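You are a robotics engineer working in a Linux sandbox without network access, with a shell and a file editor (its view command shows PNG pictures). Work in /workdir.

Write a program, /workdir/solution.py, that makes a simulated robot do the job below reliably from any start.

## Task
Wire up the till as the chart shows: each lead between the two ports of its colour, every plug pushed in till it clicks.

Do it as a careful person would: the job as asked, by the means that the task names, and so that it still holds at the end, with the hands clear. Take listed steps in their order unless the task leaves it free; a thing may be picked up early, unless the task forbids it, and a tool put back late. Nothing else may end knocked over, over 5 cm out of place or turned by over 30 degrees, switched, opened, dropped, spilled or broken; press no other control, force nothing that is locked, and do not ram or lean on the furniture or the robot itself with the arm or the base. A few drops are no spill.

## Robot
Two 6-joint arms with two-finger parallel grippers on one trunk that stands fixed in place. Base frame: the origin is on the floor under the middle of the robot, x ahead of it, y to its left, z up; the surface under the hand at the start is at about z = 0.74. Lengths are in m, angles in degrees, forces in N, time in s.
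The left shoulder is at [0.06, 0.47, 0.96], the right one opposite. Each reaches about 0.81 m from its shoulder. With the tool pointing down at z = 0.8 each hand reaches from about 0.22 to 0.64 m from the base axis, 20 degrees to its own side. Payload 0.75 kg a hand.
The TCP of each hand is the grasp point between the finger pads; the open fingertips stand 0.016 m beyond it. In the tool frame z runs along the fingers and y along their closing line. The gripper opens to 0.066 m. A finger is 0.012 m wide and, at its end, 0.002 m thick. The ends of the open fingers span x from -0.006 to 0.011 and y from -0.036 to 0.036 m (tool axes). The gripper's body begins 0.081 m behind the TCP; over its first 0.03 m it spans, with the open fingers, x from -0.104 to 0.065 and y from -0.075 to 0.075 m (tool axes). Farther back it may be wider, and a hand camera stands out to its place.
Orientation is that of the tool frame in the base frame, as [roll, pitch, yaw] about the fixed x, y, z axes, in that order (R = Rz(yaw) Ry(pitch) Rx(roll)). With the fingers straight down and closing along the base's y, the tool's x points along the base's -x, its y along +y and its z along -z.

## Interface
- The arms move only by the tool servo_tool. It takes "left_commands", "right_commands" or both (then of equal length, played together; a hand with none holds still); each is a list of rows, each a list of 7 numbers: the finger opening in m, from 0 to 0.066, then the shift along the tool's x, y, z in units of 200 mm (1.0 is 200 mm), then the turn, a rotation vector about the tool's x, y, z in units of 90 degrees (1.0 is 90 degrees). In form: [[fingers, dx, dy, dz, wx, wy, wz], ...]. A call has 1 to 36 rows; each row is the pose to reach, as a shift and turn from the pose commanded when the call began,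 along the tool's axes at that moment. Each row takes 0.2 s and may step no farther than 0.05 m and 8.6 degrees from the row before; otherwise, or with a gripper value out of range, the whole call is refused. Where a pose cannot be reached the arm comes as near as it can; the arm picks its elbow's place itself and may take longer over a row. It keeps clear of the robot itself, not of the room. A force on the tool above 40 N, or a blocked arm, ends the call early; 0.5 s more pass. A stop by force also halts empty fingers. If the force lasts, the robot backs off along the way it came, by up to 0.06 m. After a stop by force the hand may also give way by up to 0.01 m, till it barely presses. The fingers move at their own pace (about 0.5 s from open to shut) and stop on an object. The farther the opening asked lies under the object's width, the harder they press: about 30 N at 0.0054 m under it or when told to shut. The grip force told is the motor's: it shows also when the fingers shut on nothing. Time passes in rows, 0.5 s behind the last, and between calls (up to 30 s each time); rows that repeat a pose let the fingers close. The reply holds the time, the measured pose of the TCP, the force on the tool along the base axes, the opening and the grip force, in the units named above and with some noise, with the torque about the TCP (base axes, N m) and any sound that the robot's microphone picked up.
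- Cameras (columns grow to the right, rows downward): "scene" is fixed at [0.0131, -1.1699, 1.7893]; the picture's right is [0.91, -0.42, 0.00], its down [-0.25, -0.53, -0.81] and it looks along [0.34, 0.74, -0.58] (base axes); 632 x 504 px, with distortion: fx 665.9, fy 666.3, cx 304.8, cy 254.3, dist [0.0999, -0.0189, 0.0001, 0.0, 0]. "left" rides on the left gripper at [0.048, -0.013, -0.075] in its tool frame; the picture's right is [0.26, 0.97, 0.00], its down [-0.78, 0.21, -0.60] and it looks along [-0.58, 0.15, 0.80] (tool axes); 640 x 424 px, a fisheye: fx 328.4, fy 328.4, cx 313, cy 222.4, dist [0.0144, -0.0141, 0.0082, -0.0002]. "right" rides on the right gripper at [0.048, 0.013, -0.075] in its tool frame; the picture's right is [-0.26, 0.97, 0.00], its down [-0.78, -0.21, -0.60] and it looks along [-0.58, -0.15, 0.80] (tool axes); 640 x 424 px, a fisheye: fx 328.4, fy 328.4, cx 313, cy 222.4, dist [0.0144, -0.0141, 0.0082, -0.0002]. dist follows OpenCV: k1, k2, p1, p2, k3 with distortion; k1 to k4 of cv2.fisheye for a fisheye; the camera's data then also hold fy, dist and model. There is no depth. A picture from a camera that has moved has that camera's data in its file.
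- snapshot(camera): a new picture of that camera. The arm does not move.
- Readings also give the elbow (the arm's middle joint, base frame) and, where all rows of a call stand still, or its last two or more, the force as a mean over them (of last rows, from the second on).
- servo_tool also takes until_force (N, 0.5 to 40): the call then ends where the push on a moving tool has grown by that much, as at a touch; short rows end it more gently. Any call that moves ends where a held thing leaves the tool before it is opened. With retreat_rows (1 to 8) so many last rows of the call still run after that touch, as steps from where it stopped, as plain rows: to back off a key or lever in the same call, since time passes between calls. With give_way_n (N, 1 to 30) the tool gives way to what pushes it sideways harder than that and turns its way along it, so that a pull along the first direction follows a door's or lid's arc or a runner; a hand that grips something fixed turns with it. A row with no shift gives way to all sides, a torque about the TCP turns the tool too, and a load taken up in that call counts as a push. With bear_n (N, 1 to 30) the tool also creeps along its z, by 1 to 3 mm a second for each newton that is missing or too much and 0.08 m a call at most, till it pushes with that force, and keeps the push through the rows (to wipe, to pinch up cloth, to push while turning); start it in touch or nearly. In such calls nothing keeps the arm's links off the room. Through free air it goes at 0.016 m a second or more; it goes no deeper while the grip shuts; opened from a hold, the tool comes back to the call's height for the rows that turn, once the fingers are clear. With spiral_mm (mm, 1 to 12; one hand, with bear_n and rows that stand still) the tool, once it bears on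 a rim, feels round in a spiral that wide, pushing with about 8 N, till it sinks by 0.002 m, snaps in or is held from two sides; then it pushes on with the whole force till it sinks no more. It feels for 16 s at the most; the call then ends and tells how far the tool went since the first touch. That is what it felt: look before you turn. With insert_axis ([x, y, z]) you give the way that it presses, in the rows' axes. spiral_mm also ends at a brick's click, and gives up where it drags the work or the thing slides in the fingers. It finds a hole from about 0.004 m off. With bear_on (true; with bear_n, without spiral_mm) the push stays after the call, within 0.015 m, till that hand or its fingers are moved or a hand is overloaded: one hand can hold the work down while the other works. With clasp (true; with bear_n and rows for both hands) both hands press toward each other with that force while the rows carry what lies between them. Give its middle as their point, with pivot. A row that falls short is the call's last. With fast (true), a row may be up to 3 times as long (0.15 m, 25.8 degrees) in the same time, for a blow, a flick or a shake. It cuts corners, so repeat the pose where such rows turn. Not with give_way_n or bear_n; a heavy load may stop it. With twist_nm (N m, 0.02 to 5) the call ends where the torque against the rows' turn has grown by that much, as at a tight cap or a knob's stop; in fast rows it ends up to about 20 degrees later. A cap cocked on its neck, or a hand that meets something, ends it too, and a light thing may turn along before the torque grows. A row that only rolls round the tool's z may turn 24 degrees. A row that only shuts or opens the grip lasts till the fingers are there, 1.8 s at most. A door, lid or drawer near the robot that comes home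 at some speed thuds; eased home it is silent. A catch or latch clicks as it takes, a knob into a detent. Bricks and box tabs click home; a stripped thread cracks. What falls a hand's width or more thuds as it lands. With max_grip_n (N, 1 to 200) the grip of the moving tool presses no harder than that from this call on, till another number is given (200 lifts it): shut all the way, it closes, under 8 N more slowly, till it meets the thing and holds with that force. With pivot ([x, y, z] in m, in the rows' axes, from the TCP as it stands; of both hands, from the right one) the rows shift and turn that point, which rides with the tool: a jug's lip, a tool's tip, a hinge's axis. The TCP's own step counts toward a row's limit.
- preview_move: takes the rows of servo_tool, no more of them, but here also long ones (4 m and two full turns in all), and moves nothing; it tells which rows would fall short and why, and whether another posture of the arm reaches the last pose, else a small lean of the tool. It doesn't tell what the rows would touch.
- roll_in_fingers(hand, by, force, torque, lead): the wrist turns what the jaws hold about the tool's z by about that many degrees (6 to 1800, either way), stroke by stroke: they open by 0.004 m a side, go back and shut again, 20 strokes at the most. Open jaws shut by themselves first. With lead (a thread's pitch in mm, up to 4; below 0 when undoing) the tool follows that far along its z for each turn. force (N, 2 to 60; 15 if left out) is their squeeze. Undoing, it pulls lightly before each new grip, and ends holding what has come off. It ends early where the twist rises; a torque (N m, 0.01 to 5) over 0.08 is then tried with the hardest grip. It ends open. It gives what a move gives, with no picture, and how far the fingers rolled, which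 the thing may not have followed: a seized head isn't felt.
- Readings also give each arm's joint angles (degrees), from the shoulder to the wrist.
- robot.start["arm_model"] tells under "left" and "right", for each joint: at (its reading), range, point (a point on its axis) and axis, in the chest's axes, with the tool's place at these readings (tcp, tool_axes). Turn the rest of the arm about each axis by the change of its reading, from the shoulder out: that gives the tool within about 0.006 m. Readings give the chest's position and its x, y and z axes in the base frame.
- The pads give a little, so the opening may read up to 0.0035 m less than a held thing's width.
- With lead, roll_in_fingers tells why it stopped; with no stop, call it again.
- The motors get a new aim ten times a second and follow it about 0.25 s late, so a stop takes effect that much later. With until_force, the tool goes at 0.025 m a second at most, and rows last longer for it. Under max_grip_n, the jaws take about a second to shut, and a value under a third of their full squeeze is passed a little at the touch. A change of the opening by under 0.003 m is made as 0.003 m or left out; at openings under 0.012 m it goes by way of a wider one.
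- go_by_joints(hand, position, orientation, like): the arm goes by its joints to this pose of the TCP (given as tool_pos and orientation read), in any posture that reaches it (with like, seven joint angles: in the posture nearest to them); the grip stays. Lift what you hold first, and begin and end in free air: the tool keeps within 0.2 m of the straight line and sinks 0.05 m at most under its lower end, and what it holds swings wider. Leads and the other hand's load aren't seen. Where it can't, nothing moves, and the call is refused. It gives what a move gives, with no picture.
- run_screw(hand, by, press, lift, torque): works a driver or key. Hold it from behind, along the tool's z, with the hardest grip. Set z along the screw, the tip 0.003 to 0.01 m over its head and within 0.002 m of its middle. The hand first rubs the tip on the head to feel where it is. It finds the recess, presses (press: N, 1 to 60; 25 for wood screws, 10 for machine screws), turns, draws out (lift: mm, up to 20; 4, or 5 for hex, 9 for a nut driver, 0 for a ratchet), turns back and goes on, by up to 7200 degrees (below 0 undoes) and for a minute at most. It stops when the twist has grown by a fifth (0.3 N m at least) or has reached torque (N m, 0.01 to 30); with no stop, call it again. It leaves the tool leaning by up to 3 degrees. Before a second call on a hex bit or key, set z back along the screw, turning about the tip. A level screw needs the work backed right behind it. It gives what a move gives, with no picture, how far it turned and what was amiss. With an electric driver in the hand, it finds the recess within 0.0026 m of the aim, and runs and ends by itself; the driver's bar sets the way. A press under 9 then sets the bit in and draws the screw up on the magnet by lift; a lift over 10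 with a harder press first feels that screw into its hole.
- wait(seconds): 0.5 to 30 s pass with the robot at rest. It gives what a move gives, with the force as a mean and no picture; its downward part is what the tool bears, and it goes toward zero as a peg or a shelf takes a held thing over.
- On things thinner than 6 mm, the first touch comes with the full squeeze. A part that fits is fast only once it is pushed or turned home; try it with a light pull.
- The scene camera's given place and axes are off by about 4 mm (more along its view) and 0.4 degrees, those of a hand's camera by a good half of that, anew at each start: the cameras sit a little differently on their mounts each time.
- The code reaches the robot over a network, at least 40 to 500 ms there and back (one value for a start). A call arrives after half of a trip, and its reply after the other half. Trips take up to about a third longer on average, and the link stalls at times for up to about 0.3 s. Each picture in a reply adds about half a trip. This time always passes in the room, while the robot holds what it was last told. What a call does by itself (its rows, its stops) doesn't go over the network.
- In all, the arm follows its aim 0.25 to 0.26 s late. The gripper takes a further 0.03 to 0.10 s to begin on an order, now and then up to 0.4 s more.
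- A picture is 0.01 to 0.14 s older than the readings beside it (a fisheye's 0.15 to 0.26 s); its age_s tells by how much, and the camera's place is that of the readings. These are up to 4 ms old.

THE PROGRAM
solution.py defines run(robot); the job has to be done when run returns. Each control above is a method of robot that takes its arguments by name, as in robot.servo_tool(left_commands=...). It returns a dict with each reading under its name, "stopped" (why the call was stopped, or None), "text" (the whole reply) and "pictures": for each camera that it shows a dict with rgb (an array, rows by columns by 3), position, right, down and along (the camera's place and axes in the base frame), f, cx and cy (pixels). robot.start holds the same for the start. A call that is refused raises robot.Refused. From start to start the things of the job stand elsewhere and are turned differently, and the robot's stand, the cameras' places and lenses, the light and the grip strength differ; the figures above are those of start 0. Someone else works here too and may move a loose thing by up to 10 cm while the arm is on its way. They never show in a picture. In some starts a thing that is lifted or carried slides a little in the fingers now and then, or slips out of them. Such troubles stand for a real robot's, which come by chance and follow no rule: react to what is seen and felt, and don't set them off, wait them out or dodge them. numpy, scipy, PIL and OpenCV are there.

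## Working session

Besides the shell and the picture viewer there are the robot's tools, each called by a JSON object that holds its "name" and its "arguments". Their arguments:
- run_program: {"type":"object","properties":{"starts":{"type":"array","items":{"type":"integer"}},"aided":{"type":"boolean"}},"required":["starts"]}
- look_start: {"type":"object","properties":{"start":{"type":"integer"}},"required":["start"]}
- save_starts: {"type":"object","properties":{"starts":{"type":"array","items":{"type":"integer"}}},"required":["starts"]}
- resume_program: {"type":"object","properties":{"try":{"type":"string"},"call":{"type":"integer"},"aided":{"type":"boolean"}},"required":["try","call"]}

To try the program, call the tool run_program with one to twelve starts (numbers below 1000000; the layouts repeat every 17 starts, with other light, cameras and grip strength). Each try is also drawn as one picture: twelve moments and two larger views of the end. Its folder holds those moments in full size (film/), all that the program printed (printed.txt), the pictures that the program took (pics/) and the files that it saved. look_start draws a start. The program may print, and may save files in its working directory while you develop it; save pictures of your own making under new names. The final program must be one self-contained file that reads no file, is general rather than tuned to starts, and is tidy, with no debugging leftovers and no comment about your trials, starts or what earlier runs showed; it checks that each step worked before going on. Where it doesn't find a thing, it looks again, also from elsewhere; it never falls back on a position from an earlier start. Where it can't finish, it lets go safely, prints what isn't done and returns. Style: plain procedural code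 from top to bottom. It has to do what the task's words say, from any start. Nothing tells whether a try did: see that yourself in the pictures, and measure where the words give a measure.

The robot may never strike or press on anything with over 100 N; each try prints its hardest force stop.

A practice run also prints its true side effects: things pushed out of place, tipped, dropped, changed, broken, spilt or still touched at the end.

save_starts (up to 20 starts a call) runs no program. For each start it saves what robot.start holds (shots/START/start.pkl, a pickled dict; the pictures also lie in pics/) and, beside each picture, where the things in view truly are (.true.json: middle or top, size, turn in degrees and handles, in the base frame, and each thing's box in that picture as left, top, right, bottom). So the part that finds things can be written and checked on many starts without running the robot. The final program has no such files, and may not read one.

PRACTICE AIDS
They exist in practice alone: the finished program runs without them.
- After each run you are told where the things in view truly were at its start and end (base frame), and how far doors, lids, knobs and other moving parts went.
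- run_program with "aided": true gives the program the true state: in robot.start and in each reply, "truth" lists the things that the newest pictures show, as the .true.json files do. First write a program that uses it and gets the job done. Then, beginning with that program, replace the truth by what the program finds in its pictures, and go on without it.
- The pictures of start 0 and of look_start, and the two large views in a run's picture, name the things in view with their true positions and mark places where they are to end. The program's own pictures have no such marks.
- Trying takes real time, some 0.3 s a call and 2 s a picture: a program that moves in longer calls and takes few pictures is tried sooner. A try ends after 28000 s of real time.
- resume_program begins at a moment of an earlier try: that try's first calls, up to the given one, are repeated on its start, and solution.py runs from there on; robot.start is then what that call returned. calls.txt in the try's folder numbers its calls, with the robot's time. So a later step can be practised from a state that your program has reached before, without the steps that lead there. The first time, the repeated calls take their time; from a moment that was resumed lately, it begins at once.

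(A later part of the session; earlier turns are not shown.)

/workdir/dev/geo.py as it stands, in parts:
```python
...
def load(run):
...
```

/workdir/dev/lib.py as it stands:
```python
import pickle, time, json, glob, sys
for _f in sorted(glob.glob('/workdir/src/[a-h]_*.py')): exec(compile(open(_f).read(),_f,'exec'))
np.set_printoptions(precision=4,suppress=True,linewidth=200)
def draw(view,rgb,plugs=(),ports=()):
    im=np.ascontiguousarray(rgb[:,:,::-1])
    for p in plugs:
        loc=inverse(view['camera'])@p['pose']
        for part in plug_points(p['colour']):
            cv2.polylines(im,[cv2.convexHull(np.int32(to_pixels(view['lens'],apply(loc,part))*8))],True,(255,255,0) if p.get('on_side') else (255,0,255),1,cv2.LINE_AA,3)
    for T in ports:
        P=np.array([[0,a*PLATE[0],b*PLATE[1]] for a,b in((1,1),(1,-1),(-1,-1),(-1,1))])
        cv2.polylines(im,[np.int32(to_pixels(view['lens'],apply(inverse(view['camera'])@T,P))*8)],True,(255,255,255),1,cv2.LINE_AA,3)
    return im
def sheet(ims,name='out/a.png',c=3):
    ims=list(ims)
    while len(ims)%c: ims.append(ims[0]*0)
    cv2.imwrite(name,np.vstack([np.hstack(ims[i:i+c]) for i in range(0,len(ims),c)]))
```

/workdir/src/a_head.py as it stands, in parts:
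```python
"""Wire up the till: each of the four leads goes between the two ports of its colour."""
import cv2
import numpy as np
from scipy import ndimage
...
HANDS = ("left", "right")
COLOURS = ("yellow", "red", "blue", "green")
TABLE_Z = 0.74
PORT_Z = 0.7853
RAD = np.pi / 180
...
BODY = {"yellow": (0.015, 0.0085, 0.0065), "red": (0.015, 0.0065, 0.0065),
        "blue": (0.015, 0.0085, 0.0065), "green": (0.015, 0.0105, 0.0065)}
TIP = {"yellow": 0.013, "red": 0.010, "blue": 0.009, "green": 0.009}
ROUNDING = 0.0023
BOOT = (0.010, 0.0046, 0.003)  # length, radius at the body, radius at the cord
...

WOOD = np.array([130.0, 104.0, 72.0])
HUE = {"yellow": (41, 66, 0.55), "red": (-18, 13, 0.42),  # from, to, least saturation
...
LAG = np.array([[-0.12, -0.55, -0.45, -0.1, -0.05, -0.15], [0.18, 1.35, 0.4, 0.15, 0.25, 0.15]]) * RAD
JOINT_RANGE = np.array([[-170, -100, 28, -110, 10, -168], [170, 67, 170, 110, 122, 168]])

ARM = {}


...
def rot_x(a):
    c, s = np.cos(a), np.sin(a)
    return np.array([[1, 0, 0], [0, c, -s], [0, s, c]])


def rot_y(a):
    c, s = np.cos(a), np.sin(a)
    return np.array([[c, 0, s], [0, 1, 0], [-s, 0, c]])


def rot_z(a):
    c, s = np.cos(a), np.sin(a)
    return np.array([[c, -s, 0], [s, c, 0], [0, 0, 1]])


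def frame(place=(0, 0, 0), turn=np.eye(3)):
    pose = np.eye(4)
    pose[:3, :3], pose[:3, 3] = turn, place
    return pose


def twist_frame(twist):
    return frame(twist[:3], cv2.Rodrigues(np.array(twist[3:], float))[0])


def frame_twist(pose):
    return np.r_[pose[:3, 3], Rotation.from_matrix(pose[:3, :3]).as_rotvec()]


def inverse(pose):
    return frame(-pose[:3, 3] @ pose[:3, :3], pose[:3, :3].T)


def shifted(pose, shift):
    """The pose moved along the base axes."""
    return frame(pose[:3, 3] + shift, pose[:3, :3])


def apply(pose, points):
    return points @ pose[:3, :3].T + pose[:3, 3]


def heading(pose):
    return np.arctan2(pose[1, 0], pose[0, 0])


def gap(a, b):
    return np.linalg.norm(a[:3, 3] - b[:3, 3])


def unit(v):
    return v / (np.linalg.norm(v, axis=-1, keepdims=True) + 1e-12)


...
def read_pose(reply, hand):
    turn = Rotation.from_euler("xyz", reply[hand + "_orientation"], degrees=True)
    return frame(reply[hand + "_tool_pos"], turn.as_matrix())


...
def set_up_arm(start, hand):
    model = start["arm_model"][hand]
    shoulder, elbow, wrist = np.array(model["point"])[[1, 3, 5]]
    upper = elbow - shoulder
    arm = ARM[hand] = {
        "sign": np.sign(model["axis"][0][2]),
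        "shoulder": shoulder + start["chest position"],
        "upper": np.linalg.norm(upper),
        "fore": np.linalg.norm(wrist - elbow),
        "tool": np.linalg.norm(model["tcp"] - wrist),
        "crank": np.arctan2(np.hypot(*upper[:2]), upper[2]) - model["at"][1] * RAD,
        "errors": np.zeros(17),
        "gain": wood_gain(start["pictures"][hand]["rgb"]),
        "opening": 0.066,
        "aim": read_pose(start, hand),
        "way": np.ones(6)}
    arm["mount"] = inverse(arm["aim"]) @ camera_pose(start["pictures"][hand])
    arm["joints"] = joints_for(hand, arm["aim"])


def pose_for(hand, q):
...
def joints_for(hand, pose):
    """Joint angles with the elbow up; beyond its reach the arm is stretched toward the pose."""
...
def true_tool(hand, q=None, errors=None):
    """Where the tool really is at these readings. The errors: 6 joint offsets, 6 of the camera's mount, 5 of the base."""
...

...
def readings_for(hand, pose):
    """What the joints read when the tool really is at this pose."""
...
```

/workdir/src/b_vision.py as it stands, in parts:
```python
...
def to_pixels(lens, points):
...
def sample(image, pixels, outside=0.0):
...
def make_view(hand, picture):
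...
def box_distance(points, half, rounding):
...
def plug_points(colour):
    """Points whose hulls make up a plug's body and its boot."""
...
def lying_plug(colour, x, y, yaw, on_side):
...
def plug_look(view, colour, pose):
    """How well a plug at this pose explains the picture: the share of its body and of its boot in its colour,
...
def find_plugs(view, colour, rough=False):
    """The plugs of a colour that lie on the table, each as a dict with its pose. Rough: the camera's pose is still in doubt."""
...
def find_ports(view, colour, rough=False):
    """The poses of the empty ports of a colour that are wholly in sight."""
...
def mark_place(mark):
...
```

View /workdir/out/a.png

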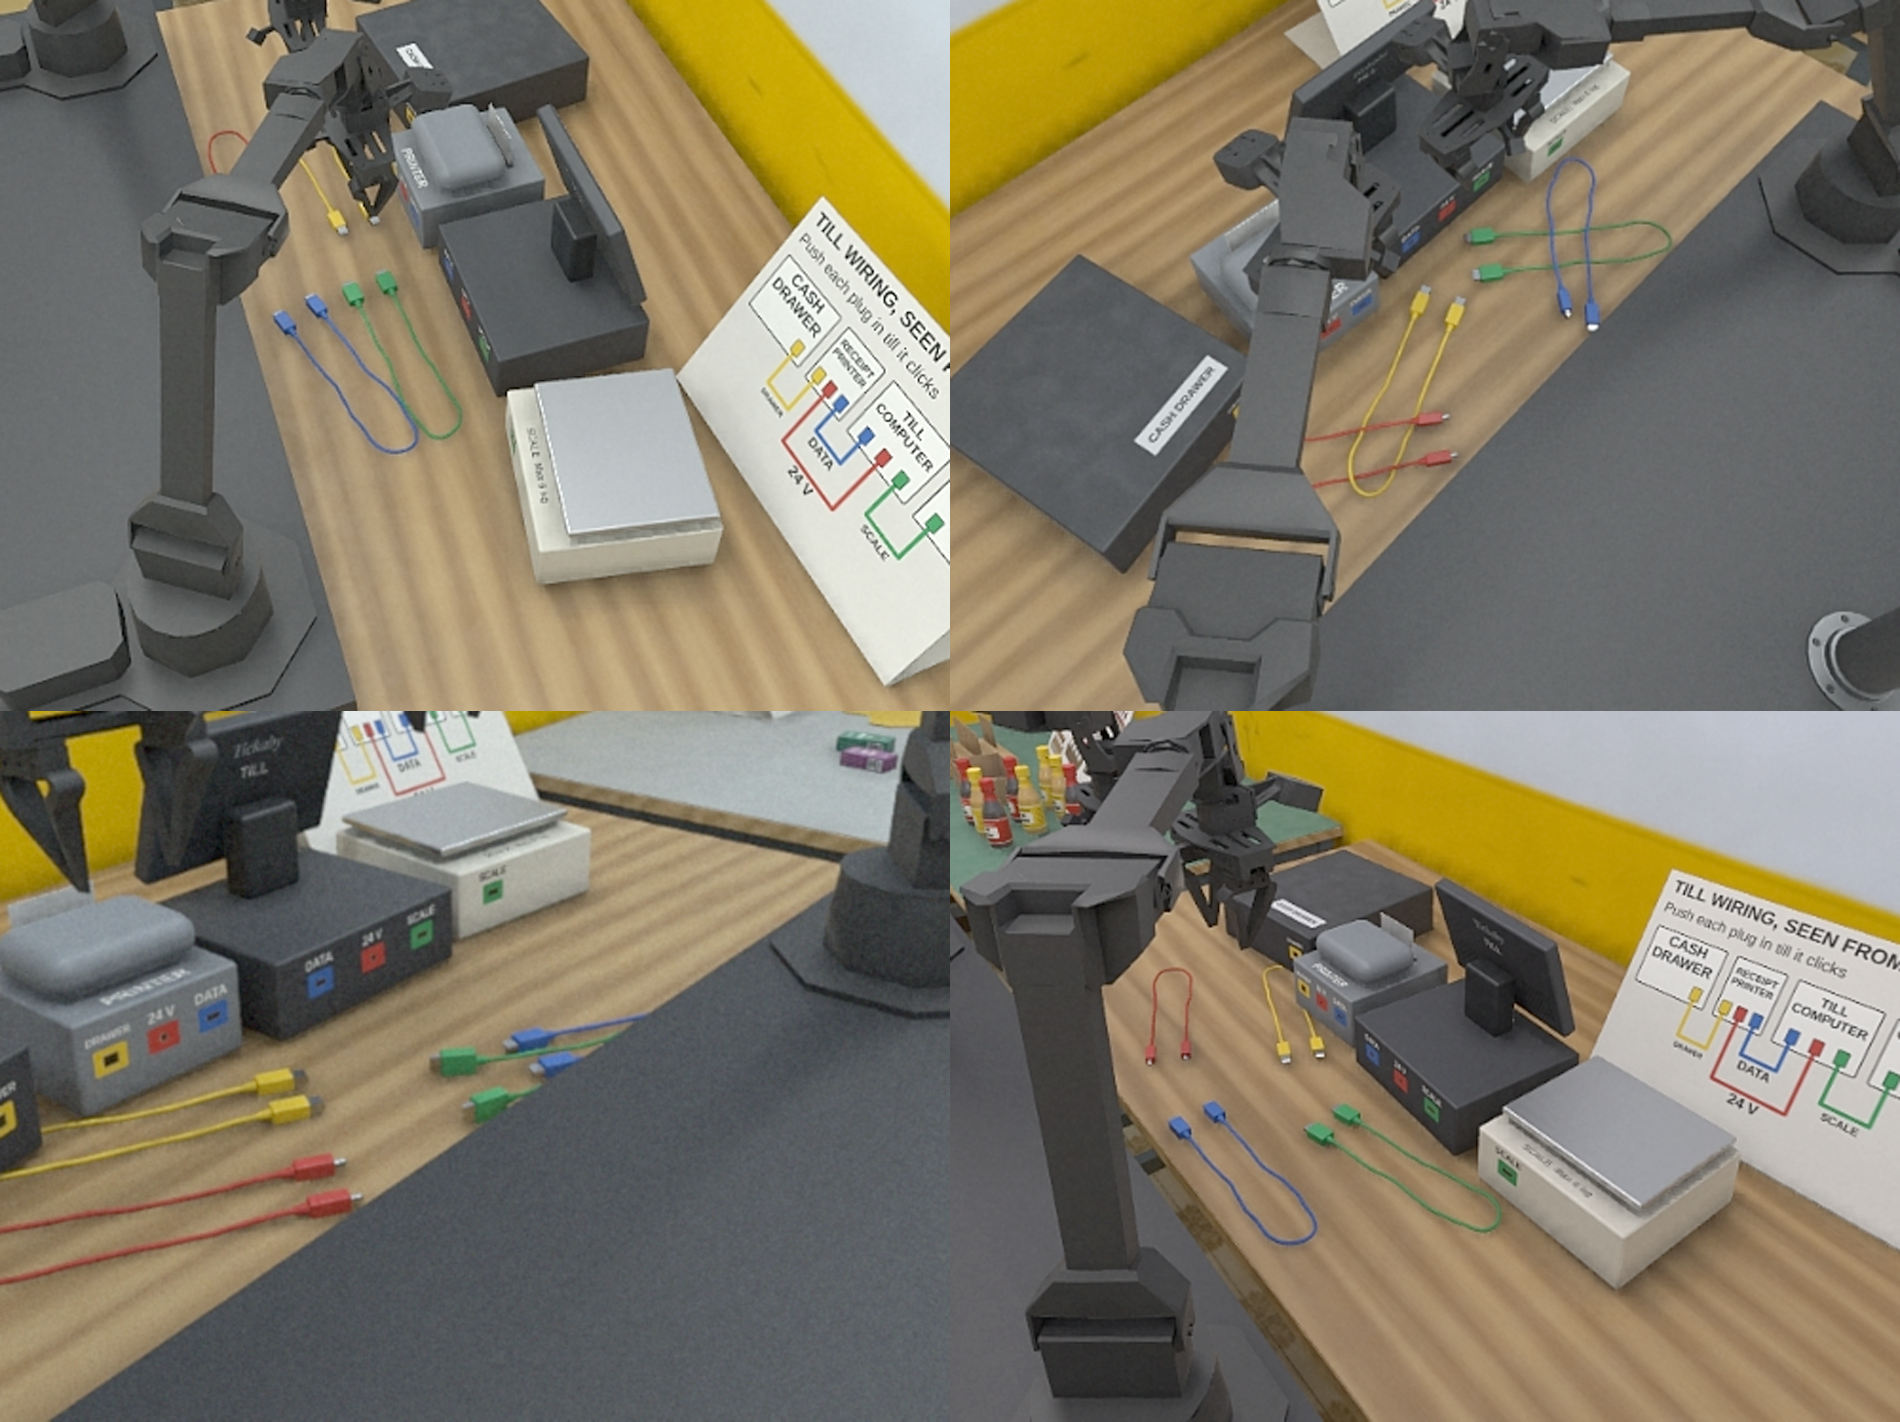

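```bash
cd /workdir && python - <<'EOF'
s=open('src/a_head.py').read()
s=s.replace('''TIP = {"yellow": 0.013, "red": 0.010, "blue": 0.009, "green": 0.009}''','''TIP = {"yellow": 0.011, "red": 0.008, "blue": 0.007, "green": 0.007}''')
s=s.replace('''WOOD = np.array''','''# The devices from left to right, as on the chart. Ports: how far left of the middle of the face they lie.
# Boxes: from and to behind the face, half width, top.
DEVICES = {"cash drawer": {"ports": {"yellow": -0.085}, "boxes": [(0, 0.285, 0.125, 0.83)]},
           "printer": {"ports": {"yellow": 0.05, "red": 0.0, "blue": -0.05},
                       "boxes": [(0, 0.18, 0.08, 0.825), (0.028, 0.18, 0.068, 0.87)]},
           "till": {"ports": {"blue": 0.07, "red": 0.0, "green": -0.07},
                    "boxes": [(0, 0.2, 0.12, 0.822), (0.1, 0.2, 0.125, 1.0)]},
           "scale": {"ports": {"green": 0.055}, "boxes": [(0, 0.2, 0.105, 0.836)]}}
DECK = (0.166, 0.833)  # front edge and top of the deck that carries the arms

WOOD = np.array''')
s=s.replace('''ARM = {}
''','''PAD = np.array([0.003, 0.0, 0.012])  # the spot between the fingertips that holds a plug, in the tool's frame
SIDE = {"left": 1, "right": -1}

ARM = {}
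FACES = {}  # each device's face, as a frame like that of a port
PORTS = [{"device": name, "colour": colour, "offset": offset, "wired": False}
         for name, device in DEVICES.items() for colour, offset in device["ports"].items()]
LOOSE = {colour: [] for colour in COLOURS}  # the plugs on the table, the latest seen first
CELL = 0.002
GRID = np.stack(np.meshgrid(np.arange(0.1, 0.7, CELL), np.arange(-0.6, 0.6, CELL), TABLE_Z + 0.002, indexing="ij"), -1)[:, :, 0]
CORDS = np.zeros(GRID.shape[:2], int)  # for each cell of the table: 0, or the number of the colour lying there
HEARD = []
''')
open('src/a_head.py','w').write(s)
EOF
cat > src/c_motion.py <<'EOF'
# ---------------------------------------------------------------- moving

def tool_turn(yaw, tilt, lean=0.0):
    """The fingers point down and by the tilt toward the heading; the camera looks that way from behind them."""
    return rot_z(yaw) @ rot_x(lean) @ rot_y(np.pi - tilt)


def backed(pose, distance):
    return pose @ frame((0, 0, -distance))


def joint_room(q):
    """By how many degrees the joints stay within their working range; below zero they do not."""
    return min((q / RAD - JOINT_RANGE[0]).min(), (JOINT_RANGE[1] - q / RAD).min())


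def between(a, b, step, turn):
    """Poses along the straight way from a to b, b included."""
    way = frame_twist(inverse(a) @ b)
    count = int(max(1, np.ceil(np.linalg.norm(way[:3]) / step), np.ceil(np.linalg.norm(way[3:]) / turn)))
    return [a @ twist_frame(way * k / count) for k in range(1, count + 1)]


def swing(a, b):
    """Readings along the way on which every joint turns evenly."""
    count = int(np.ceil(abs((b - a) * [1.3, 1.3, 1, 0.8, 0.8, 0.7]).max() / (4 * RAD))) + 1
    return [a + (b - a) * k / count for k in range(1, count + 1)]


def listen(reply):
    HEARD.append(str(reply.get("heard", "")))
    return reply


def trailing(way):
    return np.where(way > 0, *LAG)


def send(robot, hand, aims, **options):
    """Gives the motors these aims one after the other, in as many rows and calls as that takes."""
    arm = ARM[hand]
    aims = [pose for a, b in zip([arm["aim"]] + aims, aims) for pose in between(a, b, 0.047, 8 * RAD)]
    for first in range(0, len(aims), 36):
        part = aims[first:first + 36]
        ways = [frame_twist(inverse(arm["aim"]) @ aim) for aim in part]
        rows = [[float(v) for v in (arm["opening"], *way[:3] / 0.2, *way[3:] / (np.pi / 2))] for way in ways]
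        reply = listen(robot.servo_tool(**{hand + "_commands": rows}, **options))
        arm["joints"], arm["width"] = joints_for(hand, read_pose(reply, hand)), reply[hand + "_gripper_width"]
        arm["force"] = np.array(reply.get(hand + "_mean force", reply[hand + "_ft_force"]))
        if "the measured one" in reply["text"]:
            arm["aim"] = read_pose(reply, hand)
        elif reply["stopped"] or "out of reach" in reply["text"]:
            arm["aim"] = pose_for(hand, arm["joints"] - trailing(arm["way"]))
        else:
            arm["aim"] = part[-1]
            continue
        raise RuntimeError(f"the {hand} arm was held up")


def follow(robot, hand, path):
    """Takes the joints through these readings. Each joint trails its aim by its friction, so the aim runs ahead."""
    arm = ARM[hand]
    aim, last, aims = joints_for(hand, arm["aim"]), arm["joints"], []
    for q in path:
        moves = abs(q - last) > 0.03 * RAD
        arm["way"] = np.where(moves, np.sign(q - last), arm["way"])
        aim = np.where(moves, q - trailing(arm["way"]), aim)
        last = np.where(moves, q, last)
        aims.append(pose_for(hand, aim))
    send(robot, hand, aims + aims[-1:] * 2)


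def go_straight(robot, hand, *poses, step=0.02):
    stops = [true_tool(hand), *poses]
    follow(robot, hand, [readings_for(hand, pose) for a, b in zip(stops, stops[1:]) for pose in between(a, b, step, 6 * RAD)])


def nudge(robot, hand, pose):
    """A small step: the aim moves by what is missing, and through most of the play of a joint that has to turn back."""
    arm = ARM[hand]
    step = readings_for(hand, pose) - arm["joints"]
    back = (step * arm["way"] < 0) & (abs(step) > np.array([0.08, 0.1, 0.12, 0.6, 0.4, 0.6]) * RAD)
    arm["way"] = np.where(back, -arm["way"], arm["way"])
    aim = joints_for(hand, arm["aim"]) + step + 0.6 * back * arm["way"] * (LAG[1] - LAG[0])
    send(robot, hand, [pose_for(hand, aim)] * 3)


def ease_off(robot, hand):
    """Takes the push off the tool without moving it."""
    arm = ARM[hand]
    send(robot, hand, [pose_for(hand, arm["joints"] - trailing(arm["way"]))] * 2)


def set_fingers(robot, hand, opening):
    ARM[hand]["opening"] = opening
    send(robot, hand, [ARM[hand]["aim"]] * 5)


def look(robot, hand):
    return make_view(hand, listen(robot.snapshot(camera=hand))["pictures"][hand])


EOF
cat > src/d_world.py <<'EOF'
# ---------------------------------------------------------------- what stands where

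def port_pose(port):
    return FACES[port["device"]] @ frame((0, port["offset"], 0))


def note_port(port, pose):
    FACES[port["device"]] = frame(pose[:3, 3], rot_z(heading(pose))) @ frame((0, -port["offset"], 0))


def empty_ports(colour):
    return [port for port in PORTS if port["colour"] == colour and not port["wired"]]


def seated(port):
    """The pose of a plug that is home in this port."""
    return port_pose(port) @ frame((-BODY[port["colour"]][0], 0, 0))


def plug_box(colour, pose):
    length = BODY[colour][0] + (TIP[colour] + BOOT[0]) / 2
    return pose @ frame(((TIP[colour] - BOOT[0]) / 2, 0, 0)), (length, *BODY[colour][1:])


def device_boxes():
    return [(face @ frame(((front + back) / 2, 0, top - 0.2 - PORT_Z)), ((back - front) / 2, half, 0.2))
            for name, face in FACES.items() for front, back, half, top in DEVICES[name]["boxes"]]


def obstacles(loose=()):
    """The boxes to keep clear of: the deck, the devices, the plugs in them and these loose plugs."""
    boxes = [(frame((DECK[0] - 0.5, 0, DECK[1] - 0.02)), (0.5, 1.0, 0.02))] + device_boxes()
    boxes += [plug_box(port["colour"], seated(port)) for port in PORTS if port["wired"]]
    return boxes + [plug_box(plug["colour"], plug["pose"]) for plug in loose]


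def clearance(points, boxes):
    into = np.array([inverse(pose) for pose, _ in boxes])
    local = points @ into[:, :3, :3].transpose(0, 2, 1) + into[:, None, :3, 3]
    return box_distance(local, np.array([half for _, half in boxes])[:, None], 0).min()


def hand_points(opening):
    """Points on the outside of the gripper in the tool's frame; the first eight are the corners of the fingertips."""
    fingers = [(x, side * (opening / 2 + y), 0.016 - t) for t in (0, 0.008, 0.016, 0.03, 0.045, 0.06, 0.075)
               for x in (-0.002 - 0.2 * t, 0.008 + 0.32 * t) for y in (0, 0.002 + 0.37 * t) for side in (-1, 1)]
    wide = max(0.064, opening / 2 + 0.042)
    body = [(x, y * wide, z) for z in (-0.081, -0.12) for y in (-1, -0.5, 0, 0.5, 1) for x in (-0.035, 0, 0.035)]
    ends = [(x, y, z) for z in (-0.081, -0.12) for y in (-0.035, 0, 0.035) for x in (-0.104, -0.07, 0.065)]
    return np.array(fingers + body + ends)


def cords_at(points):
    cells = np.round((points[..., :2] - GRID[0, 0, :2]) / CELL).astype(int).clip(0, np.array(CORDS.shape) - 1)
    return CORDS[cells[..., 0], cells[..., 1]]


def on_open_table(view, plug):
    """False for what only seems to lie on the table: a spot inside a device, or one behind a plug that is home."""
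    eye, place = view["camera"][:3, 3], plug["pose"][:3, 3]
    homes = [seated(port)[:3, 3] for port in PORTS if port["wired"] and port["colour"] == plug["colour"]]
    return (clearance(place[None], obstacles()[:1] + device_boxes()) > 0
            and all(np.linalg.norm(np.cross(home - eye, unit(place - eye))) > 0.012 for home in homes))


def take_in(view):
    """Brings the loose plugs and the map of the cords up to date. Gives the plugs that the view shows."""
    shown, bodies = [], np.zeros(view["wood"].shape, bool)
    for colour in COLOURS:
        seen = [plug for plug in find_plugs(view, colour) if on_open_table(view, plug)]
        seen = sorted(seen, key=lambda plug: -plug["merit"])[:len(empty_ports(colour))]
        kept = []
        for plug in LOOSE[colour]:
            shape = plug_look(view, colour, plug["pose"])[2]
            gone = shape.sum() > 50 and (view["wood"] & ~view["mask"][colour])[shape].mean() > 0.8
            if not gone and all(gap(plug["pose"], other["pose"]) > 0.013 for other in seen):
                kept.append(plug)
        LOOSE[colour] = (seen + kept)[:len(empty_ports(colour))]
        for plug in LOOSE[colour]:
            bodies |= ndimage.binary_dilation(plug_look(view, colour, plug["pose"])[2], iterations=4)
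        shown += seen
    local = apply(inverse(view["camera"]), GRID)
    pixels, near = to_pixels(view["lens"], local), np.linalg.norm(local, axis=-1) < 0.4
    CORDS[near & (sample(view["wood"] | bodies, pixels) > 0.5)] = 0
    for number, colour in enumerate(COLOURS, 1):
        CORDS[near & (sample(view["mask"][colour] & ~bodies, pixels) > 0.5)] = number
    return shown


def place_devices(marks, views):
    """Sets the devices' faces from the ports among the landmarks. False if they do not add up to the chart."""
    places = {}
    for colour in COLOURS:
        found = sorted((mark for mark in marks if mark["kind"] == ("port", colour)), key=lambda mark: -len(mark["sights"]))
        found = [mark_place(mark) for mark in found]
        pair = found[:1] + [place for place in found if np.linalg.norm(place - found[0]) > 0.04][:1]
        if len(pair) < 2:
            return False
        for port, place in zip(empty_ports(colour), sorted(pair, key=lambda place: -place[1])):
            places[port["device"], colour] = place
    for name, device in DEVICES.items():
        spots = np.array([places[name, colour] for colour in device["ports"]])
        offsets = np.array(list(device["ports"].values()))
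        if len(spots) > 1:
            yaw = np.arctan2(spots[-1, 0] - spots[0, 0], spots[0, 1] - spots[-1, 1])
        else:
            poses = [(gap(pose, view["camera"]), pose) for view in views for pose in find_ports(view, *device["ports"])
                     if np.linalg.norm(pose[:3, 3] - spots[0]) < 0.03]
            yaw = np.average([heading(pose) for _, pose in poses], weights=[far ** -4 for far, _ in poses]) if poses else 0.0
        middles = spots - offsets[:, None] * rot_z(yaw)[:, 1]
        if np.ptp(middles, axis=0).max() > 0.012:
            return False
        FACES[name] = frame([*middles.mean(axis=0)[:2], PORT_Z], rot_z(yaw))
    return True


# ---------------------------------------------------------------- routes

def post(hand, x, y, z, yaw, tilt):
    """A pose given for the left hand in metres and degrees, mirrored for the right one."""
    return frame((x, y * SIDE[hand], z), tool_turn(yaw * SIDE[hand] * RAD, tilt * RAD))


def route_margin(hand, path):
    """How far (m) the gripper stays off things along these readings."""
    points, boxes = hand_points(max(ARM[hand]["opening"], ARM[hand]["width"])), obstacles()
    points = np.vstack([points, PAD + [[-0.028, 0, 0.012], [0.025, 0, 0]]]) if ARM[hand]["opening"] == 0 else points
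    places = [apply(true_tool(hand, q), points) for q in path]
    return min(min(clearance(place, boxes), place[:, 2].min() - TABLE_Z - 0.02) for place in places)


def travel(robot, hand, goal):
    """Goes through free air by the lowest route that keeps clear of things."""
    arm, here = ARM[hand], true_tool(hand)
    last = readings_for(hand, goal)
    enough = min(0.025, route_margin(hand, [arm["joints"]]), route_margin(hand, [last])) - 0.003
    routes = []
    for inward, up in ((0, 0), (0, 0.025), (0.4, 0.025), (0, 0.06), (0.6, 0.06), (1, 0.11), (1, 0.17)):
        vias = [shifted(pose, (inward * (0.31 - pose[0, 3]), 0, np.clip(0.82 + up - pose[2, 3], 0, up))) for pose in (here, goal)]
        stops = [arm["joints"]] + [readings_for(hand, via) for via in vias if up] + [last]
        path = [q for a, b in zip(stops, stops[1:]) for q in swing(a, b)]
        routes.append((route_margin(hand, path), path))
        if routes[-1][0] >= enough and all(joint_room(q) > -3 for q in stops[1:]):
            break
    else:
        margin, path = max(routes, key=lambda route: route[0])
        if margin < min(0, enough):
            raise RuntimeError(f"the {hand} arm has no free route")
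    far = abs(last - arm["joints"]) > 3 * RAD
    follow(robot, hand, path)
    # What the joints are still off after a long way tells where their aim really is.
    arm["aim"] = pose_for(hand, joints_for(hand, arm["aim"]) + 0.4 * far * (arm["joints"] - last))


def take_turn(robot, hand):
    """Parks the other arm, so that this one has the table to itself."""
    other = HANDS[1 - HANDS.index(hand)]
    parked = post(other, 0.28, 0.46, 1.0, 0, 0)
    if gap(true_tool(other), parked) > 0.05:
        travel(robot, other, parked)


EOF
cat > src/e_plan.py <<'EOF'
# ---------------------------------------------------------------- choosing grips and places

def tool_at_port(port, held, depth, off=(0.0, 0.0)):
    """The tool's pose with the held plug's tip this deep in the port; below zero it is before the face."""
    colour = port["colour"]
    return port_pose(port) @ frame((depth - BODY[colour][0] - TIP[colour], *off)) @ inverse(held)


def port_room(hand, port, held):
    """The joints' room in degrees while the held plug goes into the port; below zero it cannot be done."""
    home = tool_at_port(port, held, TIP[port["colour"]])
    if clearance(apply(home, hand_points(0.03)), obstacles()) < 0.003:
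        return -1.0
    return min(joint_room(readings_for(hand, tool_at_port(port, held, depth))) for depth in (-0.05, 0.025))


def held_as_planned(tilt):
    return inverse(frame(-tool_turn(0, tilt * RAD) @ PAD - [0.004, 0, 0], tool_turn(0, tilt * RAD)))


def grip_opening(plug, grip):
    width = 2 * BOOT[1] if grip["along"] < -0.015 else 2 * BODY[plug["colour"]][2 if plug["on_side"] else 1]
    return width + grip["spare"]


def grasp_pose(plug, grip):
    """The tool's pose with the fingers on either side of the plug and their tips at the table."""
    yaw = heading(plug["pose"]) + np.pi * grip["reverse"]
    turn = tool_turn(yaw, grip["tilt"] * RAD, grip["lean"] * RAD)
    pose = frame(apply(plug["pose"], np.array([grip["along"], 0, 0])) - turn @ PAD, turn)
    under = plug["pose"][2, 3] - BODY[plug["colour"]][1 if plug["on_side"] else 2]
    floor = np.clip(under, TABLE_Z - 0.003, TABLE_Z + 0.001)
    up = rot_z(yaw) @ rot_x(grip["lean"] * RAD)[:, 2]
    return shifted(pose, up / up[2] * (floor - apply(pose, hand_points(grip_opening(plug, grip))[:8])[:, 2].min()))


def grip_trouble(plug, grip):
    """What speaks against a grip where the plug lies: little room for the joints, or things under the fingers."""
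    pose, opening = grasp_pose(plug, grip), grip_opening(plug, grip)
    room = min(joint_room(readings_for(grip["hand"], backed(pose, back))) for back in (0, 0.07))
    if room < 0:
        return np.inf
    points = np.vstack([apply(backed(pose, back), hand_points(opening)) for back in (0, 0.03)])
    fixed = clearance(points, obstacles())
    if fixed < 0.004 or points[56:, 2].min() < TABLE_Z + 0.008 and abs(grip["lean"]) > 40:
        return np.inf
    others = [plug_box(p["colour"], p["pose"]) for plugs in LOOSE.values() for p in plugs if gap(p["pose"], plug["pose"]) > 0.008]
    loose = clearance(points, others) if others else 1.0
    across = np.linspace((opening - grip["spare"]) / 2 + 0.001, opening / 2 + 0.003, 5)
    swept = np.array([(x, side * y, 0.014) for x in np.linspace(-0.006, 0.012, 8) for y in across for side in (-1, 1)])
    cords = np.mean(cords_at(apply(pose, swept)) > 0)
    return (0.12 * max(0, 8 - room) + 150 * max(0, 0.01 - fixed) + 1200 * max(0, 0.003 - loose)
            + min(6, 50 * cords) + sum(2.5 * likeness(plug, grip, *miss) for miss in MISSES))


def likeness(plug, grip, missed_pose, missed_grip):
    """How much a grip resembles one that has failed."""
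    if gap(plug["pose"], missed_pose) > 0.02:
        return 0.0
    return np.mean([grip[key] == missed_grip[key] for key in ("hand", "tilt", "lean", "reverse", "along")]) ** 3


def port_cost(plug, port):
    """A lead stays uncrossed if its left plug goes to its left port."""
    ports = empty_ports(plug["colour"])
    others = [p for p in LOOSE[plug["colour"]] if gap(p["pose"], plug["pose"]) > 0.008]
    if len(ports) < 2 or not others:
        return 0.0
    is_left = rot_z(heading(plug["pose"]))[:, 1] @ (plug["pose"] - others[0]["pose"])[:3, 3] > 0
    return 0.0 if is_left == (port is ports[0]) else 1.0


def choose_grip(plug, hands=HANDS):
    """The best grip for a plug: one that takes it straight to a port, or else one to lay it somewhere better."""
    grips = []
    for hand in hands:
        for tilt in (25, 20, 30, 15, 35, 10, 40, 45, 0, -10, -20):
            ways = [(port_cost(plug, port) + 0.12 * max(0, 8 - room), port) for port in empty_ports(plug["colour"])
                    for room in [port_room(hand, port, held_as_planned(tilt))] if room > 0 and tilt >= 10 and not plug["on_side"]]
            way_cost, port = min(ways, key=lambda way: way[0], default=(0, None))
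            for lean, reverse, along, spare in itertools.product((0, 10, -10, 20, -20, 30, -30, 38, -38), (False, True),
                                                                 (-0.004, -0.009, 0.003, 0.009, -0.022), (0.014, 0.008)):
                direct = port is not None and abs(lean) <= 20 and not reverse and abs(along + 0.003) < 0.007
                cost = way_cost + 0.02 * abs(tilt - 25) if direct else 3.5 + 0.02 * abs(tilt - (0 if plug["on_side"] else 15))
                cost += 0.07 * abs(lean) + 0.5 * reverse + 70 * abs(along + 0.004) + 0.5 * ((spare < 0.01) != (abs(lean) > 15))
                grips.append({"hand": hand, "tilt": tilt, "lean": lean, "reverse": reverse, "along": along, "spare": spare,
                              "port": port if direct else None, "cost": cost})
    best = None
    for grip in sorted(grips, key=lambda grip: grip["cost"]):
        if best and grip["cost"] >= best["cost"]:
            break
        grip["cost"] += grip_trouble(plug, grip)
        if grip["cost"] < (best["cost"] if best else np.inf):
            best = grip
    return best


def tool_at_rest(colour, held, spot, roll):
    """The tool's pose with the held plug at a spot (x, y, heading), rolled, and it or the gripper just on the table."""
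    pose = frame([spot[0], spot[1], TABLE_Z], rot_z(spot[2]) @ rot_x(roll)) @ inverse(held)
    hand = apply(pose, hand_points(0.02))[:, 2]
    lowest = min(hand[:56].min(), hand[56:].min() - 0.008, apply(pose @ held, plug_points(colour)[0])[:, 2].min())
    return shifted(pose, (0, 0, TABLE_Z + 0.0005 - lowest))


def choose_rest(hand, colour, held, on_side, port):
    """Where to lay the held plug so that a hand can take it to a port: the tool's pose there."""
    ports = [port] if port else empty_ports(colour)
    takers = [(h, tilt) for p in ports for h in HANDS for tilt in (15, 25, 35) if port_room(h, p, held_as_planned(tilt)) > 3]
    others = [p for plugs in LOOSE.values() for p in plugs]
    boxes, here = obstacles(others), true_tool(hand) @ held
    anchors = [port_pose(p) for p in PORTS if p["colour"] == colour and p["wired"]]
    own = COLOURS.index(colour) + 1
    space = ndimage.distance_transform_edt((CORDS == 0) | (CORDS == own) & (len(anchors) > 0)) * CELL
    spots = []
    for x, y, yaw in itertools.product(np.arange(0.27, 0.48, 0.02), np.arange(-0.4, 0.36, 0.02), np.arange(-60, 61, 20) * RAD):
        plug = lying_plug(colour, x, y, yaw, False)
        axis = apply(plug, np.array([[a, 0, 0] for a in (-0.04, -0.02, 0, 0.02)]))
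        cells = np.round((axis[:, :2] - GRID[0, 0, :2]) / CELL).astype(int)
        cost = 100 * max(0, 0.035 - space[cells[:, 0], cells[:, 1]].min()) + 4 * gap(plug, here) + 15 * max(0, 0.32 - x)
        cost += 0.5 * np.arccos(np.clip(plug[:3, 0] @ here[:3, 0], -1, 1)) + sum(30 * max(0, gap(plug, a) - 0.25) for a in anchors)
        spots.append((cost, (x, y, yaw), plug, axis))
    best = (np.inf, None)
    for cost, spot, plug, axis in sorted(spots, key=lambda s: s[0]):
        if cost >= best[0]:
            break
        cost += 80 * max(0, 0.045 - clearance(axis, boxes)) + 60 * max(0, 0.07 - clearance(axis, device_boxes()))
        if cost >= best[0]:
            continue
        rooms = [min(joint_room(readings_for(h, plug @ frame(turn=rot_z(swerve)) @ inverse(held_as_planned(tilt))))
                     for swerve in (-0.6, 0.6)) for h, tilt in takers]
        cost += 0.3 * np.clip(12 - max(rooms, default=0), 0, 20)
        for roll in (48 * RAD, -48 * RAD) if on_side else (0.0,):
            pose = tool_at_rest(colour, held, spot, roll + on_side * np.pi / 2 * np.sign(inverse(held)[1, 2] * held[2, 0] ** 0 * here[2, 1] ** 0 * 0 + here[2, 1]))
            room = min(joint_room(readings_for(hand, p)) for p in (pose, backed(pose, 0.07), shifted(pose, (0, 0, 0.05))))
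            if cost < best[0] and room > 2 and clearance(apply(pose, hand_points(0.035)), boxes) > 0.008:
                best = (cost, pose)
    return best[1]


EOF
python - <<'EOF'
s=open('/workdir/src/e_plan.py').read()
s=s.replace("roll + on_side * np.pi / 2 * np.sign(inverse(held)[1, 2] * held[2, 0] ** 0 * here[2, 1] ** 0 * 0 + here[2, 1]))","roll + on_side * np.sign(here[2, 1]) * np.pi / 2)")
s=s.replace('''    if fixed < 0.004 or points[56:, 2].min() < TABLE_Z + 0.008 and abs(grip["lean"]) > 40:''','''    if fixed < 0.004 or points[56:, 2].min() < TABLE_Z - 0.001:''')
s=s.replace('''or points[56:, 2].min() < TABLE_Z - 0.001:''','''or apply(pose, hand_points(opening)[56:])[:, 2].min() < TABLE_Z + 0.008:''')
open('/workdir/src/e_plan.py','w').write(s)
s=open('/workdir/src/a_head.py').read()
s=s.replace("import cv2\n","import itertools\n\nimport cv2\n").replace("HEARD = []\n","MISSES = []  # grips that have failed, with the pose of the plug\nHEARD = []\n")
s=s.replace('''        "opening": 0.066,
''','''        "opening": 0.066,
        "width": 0.066,
''')
open('/workdir/src/a_head.py','w').write(s)
EOF
cat > dev/t18.py <<'EOF'
exec(open('dev/lib.py').read())
def load_layout(s):
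    L=pickle.load(open(f'shots/{s}/start.pkl','rb'))
    for h in HANDS: set_up_arm(L,h)
    T={}
    for f in glob.glob(f'/workdir/shots/{s}/pics/*.true.json'):
        for t in json.load(open(f))['things']:
            if 'lead' not in t['name']: T.setdefault(t['name'],{})[tuple(t['centre'])]=t
    FACES.clear()
    for n,k,d in (('cash drawer','cash drawer',0.142),('receipt printer','printer',0.09),('till computer','till',0.1),('counter scale','scale',0.1)):
        if n in T:
            t=list(T[n].values())[0]; FACES[k]=frame([*t['centre'][:2],PORT_Z],rot_z((t['yaw']+90)*RAD))@frame((-d,0,0))
    if 'till' not in FACES: FACES['till']=shifted(FACES['printer'],(0,-0.23,0))
    if 'scale' not in FACES: FACES['scale']=shifted(FACES['till'],(0,-0.26,0))
    if 'cash drawer' not in FACES: FACES['cash drawer']=shifted(FACES['printer'],(0,0.24,0))
    for c in COLOURS:
        LOOSE[c]=[dict(colour=c,on_side=t['centre'][2]>0.7485,pose=lying_plug(c,*t['centre'][:2],(t['yaw']+90)*RAD,t['centre'][2]>0.7485)) for t in T[c+' plug'].values()]
def gs(g): return None if g is None else f"{g['hand']} t{g['tilt']} l{g['lean']} {'REV ' if g['reverse'] else ''}a{g['along']*1000:.0f} s{g['spare']*1000:.0f} -> {g['port'] and g['port']['device']} {g['cost']:.1f}"
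if __name__=='__main__':
  for s in range(17):
    load_layout(s); t0=time.time(); print('start',s)
    for c in COLOURS:
        out=[]
        for p in LOOSE[c]: out.append(f"{p['pose'][:2,3].round(2)}{'S' if p['on_side'] else ''} {gs(choose_grip(p))}")
        print('  ',c,' | '.join(out), '||', ' '.join(f"{q['device'][:2]}:"+','.join(h[0]+str(int(max(port_room(h,q,held_as_planned(t)) for t in (10,15,20,25,30,35,40,45)))) for h in HANDS) for q in empty_ports(c)))
    print('   time',round(time.time()-t0,1))
EOF
python dev/t18.py
```

```text
start 0
   yellow [0.4 0.1] left t15 l0 a-4 s14 -> printer 0.3 | [0.45 0.09] left t15 l20 a-4 s8 -> cash drawer 1.6 || ca:l22,r-16 pr:l29,r-16
   red [0.34 0.2 ] left t25 l0 a-4 s14 -> printer 1.0 | [0.39 0.2 ] left t25 l0 a-4 s14 -> printer 0.0 || pr:l26,r-16 ti:l-16,r20
   blue [ 0.26 -0.09] right t35 l0 a-4 s14 -> till 1.2 | [ 0.31 -0.09] right t35 l0 a-4 s14 -> till 0.2 || pr:l25,r-16 ti:l4,r9
   green [ 0.28 -0.01] right t25 l0 a-4 s14 -> till 0.0 | [0.32 0.01] right t25 l0 a-4 s14 -> scale 0.0 || ti:l-16,r24 sc:l-16,r26
   time 0.3
start 1
   yellow [ 0.35 -0.08] left t25 l0 a-4 s14 -> printer 0.0 | [ 0.39 -0.06] left t25 l0 a-4 s14 -> cash drawer 0.0 || ca:l29,r-16 pr:l17,r2
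   red [0.27 0.04] left t35 l0 a-4 s14 -> printer 1.3 | [0.32 0.05] left t35 l0 a-4 s14 -> printer 0.3 || pr:l8,r12 ti:l-16,r28
   blue [ 0.23 -0.12] right t25 l10 a-4 s14 -> printer 0.7 | [ 0.28 -0.13] right t20 l0 a-4 s14 -> till 0.1 || pr:l-6,r20 ti:l-16,r26
   green [ 0.41 -0.2 ] right t20 l0 a-4 s14 -> till 0.1 | [ 0.46 -0.21] right t15 l-10 a-4 s14 -> scale 0.9 || ti:l-16,r23 sc:l-16,r17
   time 0.2
start 2
   yellow [ 0.34 -0.05] left t25 l0 a-4 s14 -> printer 0.0 | [ 0.38 -0.03] left t25 l0 a-4 s14 -> cash drawer 0.6 || ca:l26,r-16 pr:l30,r-16
   red [0.22 0.11] left t25 l0 a-4 s14 -> printer 1.0 | [0.26 0.08] left t25 l0 a-4 s14 -> printer 0.0 || pr:l28,r-16 ti:l-16,r29
   blue [ 0.21 -0.17] right t25 l0 a3 s14 -> printer 0.9 | [ 0.25 -0.16]S right t0 l0 REV a-4 s14 -> None 4.0 || pr:l25,r7 ti:l0,r25
   green [ 0.35 -0.13] right t15 l0 a-4 s14 -> till 0.2 | [ 0.39 -0.16] right t15 l0 a-4 s14 -> scale 0.2 || ti:l-16,r26 sc:l-16,r15
   time 0.2
start 3
   yellow [0.37 0.07] left t25 l0 a-4 s14 -> printer 0.0 | [0.42 0.05] left t10 l10 a-4 s14 -> cash drawer 1.2 || ca:l25,r-16 pr:l27,r-16
   red [ 0.28 -0.02] right t20 l0 a-4 s14 -> till 0.2 | [ 0.33 -0.02] left t25 l0 a-4 s14 -> printer 0.0 || pr:l24,r-16 ti:l-16,r26
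   blue [ 0.28 -0.19] right t10 l0 a-4 s14 -> till 1.3 | [ 0.33 -0.21] right t30 l0 a-4 s14 -> till 0.1 || pr:l18,r5 ti:l-16,r22
   green [ 0.3  -0.11] right t25 l0 a-4 s14 -> till 0.0 | [ 0.35 -0.1 ] right t15 l0 a-4 s14 -> scale 0.2 || ti:l-16,r29 sc:l-16,r20
   time 0.2
start 4
   yellow [ 0.4 -0. ] left t25 l0 a-4 s14 -> printer 0.0 | [ 0.44 -0.03] left t25 l10 a-4 s14 -> cash drawer 0.8 || ca:l28,r-16 pr:l20,r-16
   red [0.24 0.02] left t25 l0 a-4 s14 -> printer 1.0 | [0.28 0.  ] left t25 l0 a-4 s14 -> printer 0.0 || pr:l13,r-16 ti:l-16,r27
   blue [ 0.3 -0.1] right t45 l0 a-4 s14 -> printer 0.8 | [ 0.35 -0.08] right t25 l0 a-4 s14 -> till 0.0 || pr:l4,r5 ti:l-16,r25
   green [ 0.41 -0.21]S right t0 l-38 a-4 s14 -> None 6.7 | [ 0.43 -0.2 ] right t0 l10 a-22 s8 -> None 8.2 || ti:l-16,r27 sc:l-16,r20
   time 2.3
start 5
   yellow [0.46 0.01] left t25 l10 a-4 s14 -> printer 0.8 | [ 0.5  -0.01] left t10 l20 a-4 s8 -> cash drawer 2.4 || ca:l24,r-16 pr:l19,r-16
   red [0.31 0.13] left t30 l0 a-4 s14 -> printer 1.1 | [0.35 0.1 ] left t30 l0 a-4 s14 -> printer 0.1 || pr:l11,r-16 ti:l-16,r26
   blue [ 0.27 -0.05] right t35 l0 a-4 s14 -> printer 0.7 | [ 0.32 -0.05] right t25 l0 a-4 s14 -> till 0.0 || pr:l1,r6 ti:l-16,r22
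   green [ 0.4  -0.17] right t25 l0 a-4 s14 -> till 0.0 | [ 0.45 -0.16] right t10 l0 a-4 s14 -> scale 0.5 || ti:l-16,r29 sc:l-16,r22
   time 0.3
start 6
   yellow [0.43 0.13] left t25 l0 a-4 s14 -> printer 0.0 | [0.48 0.13] left t25 l10 a-4 s14 -> cash drawer 0.7 || ca:l25,r-16 pr:l24,r-16
   red [0.3 0.1] left t15 l0 a-4 s14 -> printer 1.2 | [0.35 0.11] left t20 l0 a-4 s14 -> printer 0.1 || pr:l20,r-16 ti:l-16,r23
   blue [ 0.45 -0.02] right t25 l0 a-4 s14 -> till 1.0 | [ 0.49 -0.05] right t25 l0 a-4 s14 -> till 0.0 || pr:l14,r-16 ti:l-16,r15
   green [ 0.33 -0.06] right t25 l0 a-4 s14 -> till 0.0 | [ 0.37 -0.03] right t20 l0 a-4 s14 -> scale 0.1 || ti:l-16,r25 sc:l-16,r26
   time 0.2
start 7
   yellow [0.34 0.  ] left t25 l0 a-4 s14 -> printer 0.0 | [0.39 0.01] left t25 l0 a-4 s14 -> cash drawer 0.0 || ca:l28,r-16 pr:l28,r-16
   red [0.24 0.05] left t20 l-10 a-4 s14 -> printer 1.8 | [0.28 0.06] left t20 l0 a-4 s14 -> printer 0.1 || pr:l24,r-11 ti:l-16,r26
   blue [ 0.24 -0.05] right t35 l10 a-4 s14 -> printer 1.0 | [ 0.29 -0.06] right t25 l0 a-4 s14 -> till 0.0 || pr:l17,r7 ti:l-16,r23
   green [ 0.34 -0.07] right t25 l0 a-4 s14 -> till 0.0 | [ 0.39 -0.07] right t20 l0 a-4 s14 -> scale 0.1 || ti:l-16,r28 sc:l-16,r20
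   time 0.2
start 8
   yellow [ 0.37 -0.  ] left t25 l0 a-4 s14 -> printer 0.0 | [ 0.42 -0.02] left t25 l0 a-4 s14 -> cash drawer 0.1 || ca:l27,r-16 pr:l25,r-16
   red [0.28 0.04] left t25 l0 a-4 s14 -> printer 1.0 | [0.32 0.03] left t25 l0 a-4 s14 -> printer 0.0 || pr:l18,r-16 ti:l-16,r27
   blue [ 0.26 -0.12] right t25 l0 a-4 s14 -> till 1.0 | [ 0.31 -0.11] right t25 l0 a-4 s14 -> till 0.0 || pr:l11,r-1 ti:l-2,r20
   green [ 0.39 -0.14] right t20 l0 a-4 s14 -> till 0.1 | [ 0.43 -0.13] right t20 l-20 a-4 s8 -> scale 1.6 || ti:l-16,r30 sc:l-16,r24
   time 0.2
start 9
   yellow [0.35 0.02] left t25 l0 a-4 s14 -> printer 0.0 | [ 0.39 -0.  ] left t15 l0 a-4 s14 -> cash drawer 0.2 || ca:l26,r-16 pr:l27,r-16
   red [0.28 0.15] left t25 l0 a-4 s14 -> printer 1.0 | [0.32 0.13] left t25 l0 a-4 s14 -> printer 0.0 || pr:l24,r-16 ti:l-16,r26
   blue [ 0.23 -0.06] right t15 l10 a-4 s14 -> till 1.9 | [ 0.28 -0.07] right t20 l0 a-4 s14 -> till 0.1 || pr:l17,r1 ti:l-16,r22
   green [ 0.39 -0.17] right t25 l0 a-4 s14 -> till 0.0 | [ 0.43 -0.18] right t15 l0 a-4 s14 -> scale 0.2 || ti:l-16,r29 sc:l-16,r20
   time 0.2
start 10
   yellow [ 0.4  -0.09] left t40 l10 a-4 s14 -> printer 2.1 | [ 0.44 -0.12] right t15 l0 REV a-4 s14 -> None 4.0 || ca:l19,r-10 pr:l6,r9
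   red [ 0.29 -0.02] right t10 l20 a-4 s8 -> till 1.9 | [ 0.33 -0.04] right t15 l-20 a-4 s8 -> printer 2.5 || pr:l-16,r17 ti:l-16,r23
   blue [ 0.28 -0.28] right t25 l10 a-4 s14 -> printer 0.7 | [ 0.32 -0.3 ] right t25 l0 a-4 s14 -> till 0.0 || pr:l-16,r23 ti:l-16,r29
   green [ 0.28 -0.19]S right t0 l0 a-4 s14 -> None 3.5 | [ 0.34 -0.23]S right t0 l0 a-4 s14 -> None 3.5 || ti:l-16,r19 sc:l-16,r17
   time 0.4
start 11
   yellow [0.43 0.11] left t25 l0 a-4 s14 -> printer 0.0 | [0.47 0.09] left t15 l10 a-4 s14 -> cash drawer 0.9 || ca:l28,r-16 pr:l25,r-16
   red [0.28 0.19] left t25 l0 a-4 s14 -> printer 1.0 | [0.33 0.17] left t25 l0 a-4 s14 -> printer 0.0 || pr:l23,r-16 ti:l-16,r22
   blue [ 0.3 -0.1] right t25 l0 a-4 s8 -> till 1.5 | [ 0.33 -0.12] right t25 l0 a-4 s14 -> till 0.0 || pr:l18,r-16 ti:l5,r12
   green [ 0.4  -0.11] right t25 l0 a-4 s14 -> till 0.0 | [ 0.44 -0.14] right t20 l0 a-4 s14 -> scale 0.1 || ti:l-16,r26 sc:l-16,r24
   time 0.2
start 12
   yellow [0.4  0.02] left t25 l0 a-4 s14 -> printer 0.0 | [0.44 0.04] left t25 l0 a-4 s14 -> cash drawer 0.0 || ca:l24,r-16 pr:l22,r-16
   red [ 0.33 -0.09] right t25 l0 a-4 s14 -> till 0.0 | [ 0.38 -0.08] left t25 l0 a-4 s14 -> printer 0.0 || pr:l15,r-16 ti:l-16,r26
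   blue [ 0.33 -0.22] right t40 l0 a-4 s14 -> printer 0.6 | [ 0.38 -0.23] right t25 l0 a-4 s14 -> till 0.0 || pr:l7,r5 ti:l-16,r22
   green [ 0.44 -0.07] right t25 l0 a-4 s14 -> till 0.0 | [ 0.48 -0.1 ] right t20 l0 a-4 s14 -> scale 0.1 || ti:l-16,r29 sc:l-16,r22
   time 0.2
start 13
   yellow [0.43 0.03] left t25 l0 a-4 s14 -> printer 0.0 | [0.48 0.05] left t25 l0 a-4 s14 -> cash drawer 0.0 || ca:l25,r-16 pr:l18,r-16
   red [ 0.33 -0.08] right t25 l0 a-4 s14 -> till 0.8 | [ 0.38 -0.08] left t35 l0 a-4 s14 -> printer 0.2 || pr:l10,r-16 ti:l-16,r24
   blue [ 0.31 -0.2 ] right t45 l0 a-4 s14 -> printer 0.6 | [ 0.36 -0.18] right t25 l0 a-4 s14 -> till 0.0 || pr:l-1,r6 ti:l-16,r23
   green [ 0.43 -0.22] right t25 l0 a-4 s14 -> till 0.0 | [ 0.46 -0.25] right t20 l0 a-9 s14 -> scale 0.5 || ti:l-16,r28 sc:l-16,r22
   time 0.2
start 14
   yellow [0.34 0.09] left t25 l0 a-4 s14 -> printer 0.0 | [0.39 0.1 ] left t25 l0 a-4 s14 -> cash drawer 0.7 || ca:l30,r-16 pr:l30,r-16
   red [0.19 0.09] left t15 l-20 a-4 s8 -> printer 2.7 | [0.24 0.08] left t30 l0 a-4 s14 -> printer 0.2 || pr:l28,r-5 ti:l-16,r29
   blue [ 0.23 -0.06] right t30 l0 a-4 s14 -> printer 0.1 | [ 0.27 -0.05] right t25 l0 a-4 s14 -> till 0.0 || pr:l21,r9 ti:l-1,r25
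   green [ 0.32 -0.04] right t25 l0 a-4 s14 -> till 0.0 | [ 0.37 -0.04] right t10 l0 a-4 s14 -> scale 0.3 || ti:l-16,r26 sc:l-16,r18
   time 0.3
start 15
   yellow [0.46 0.06] left t25 l0 a-4 s14 -> printer 0.0 | [0.5  0.07] left t20 l10 a-4 s14 -> cash drawer 1.0 || ca:l24,r-16 pr:l19,r-16
   red [0.27 0.02] right t10 l0 a-4 s14 -> till 0.3 | [0.32 0.03] left t30 l0 a-4 s14 -> printer 0.1 || pr:l11,r-16 ti:l-16,r21
   blue [ 0.27 -0.15] right t15 l0 a-4 s14 -> till 1.3 | [ 0.32 -0.16] right t25 l0 a-4 s14 -> till 0.1 || pr:l1,r6 ti:l-16,r19
   green [ 0.45 -0.09] right t25 l0 a-4 s14 -> till 0.0 | [ 0.49 -0.12] right t20 l0 a-4 s14 -> scale 0.1 || ti:l-16,r22 sc:l-16,r27
   time 0.2
start 16
   yellow [0.45 0.19] left t10 l0 a-4 s14 -> printer 0.4 | [0.5  0.18] left t10 l20 a-4 s8 -> cash drawer 2.0 || ca:l27,r-16 pr:l25,r-16
   red [0.31 0.07] left t25 l0 a-4 s14 -> printer 1.0 | [0.36 0.05] left t25 l0 a-4 s14 -> printer 0.0 || pr:l23,r-16 ti:l-16,r20
   blue [ 0.32 -0.03] left t15 l-10 a-4 s14 -> printer 1.1 | [ 0.36 -0.05] right t25 l0 a-4 s14 -> till 0.4 || pr:l16,r-16 ti:l5,r10
   green [ 0.42 -0.07] right t25 l0 a-4 s14 -> till 0.0 | [ 0.47 -0.06] right t25 l-20 a-4 s8 -> scale 1.4 || ti:l-16,r26 sc:l-16,r26
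   time 0.3
```

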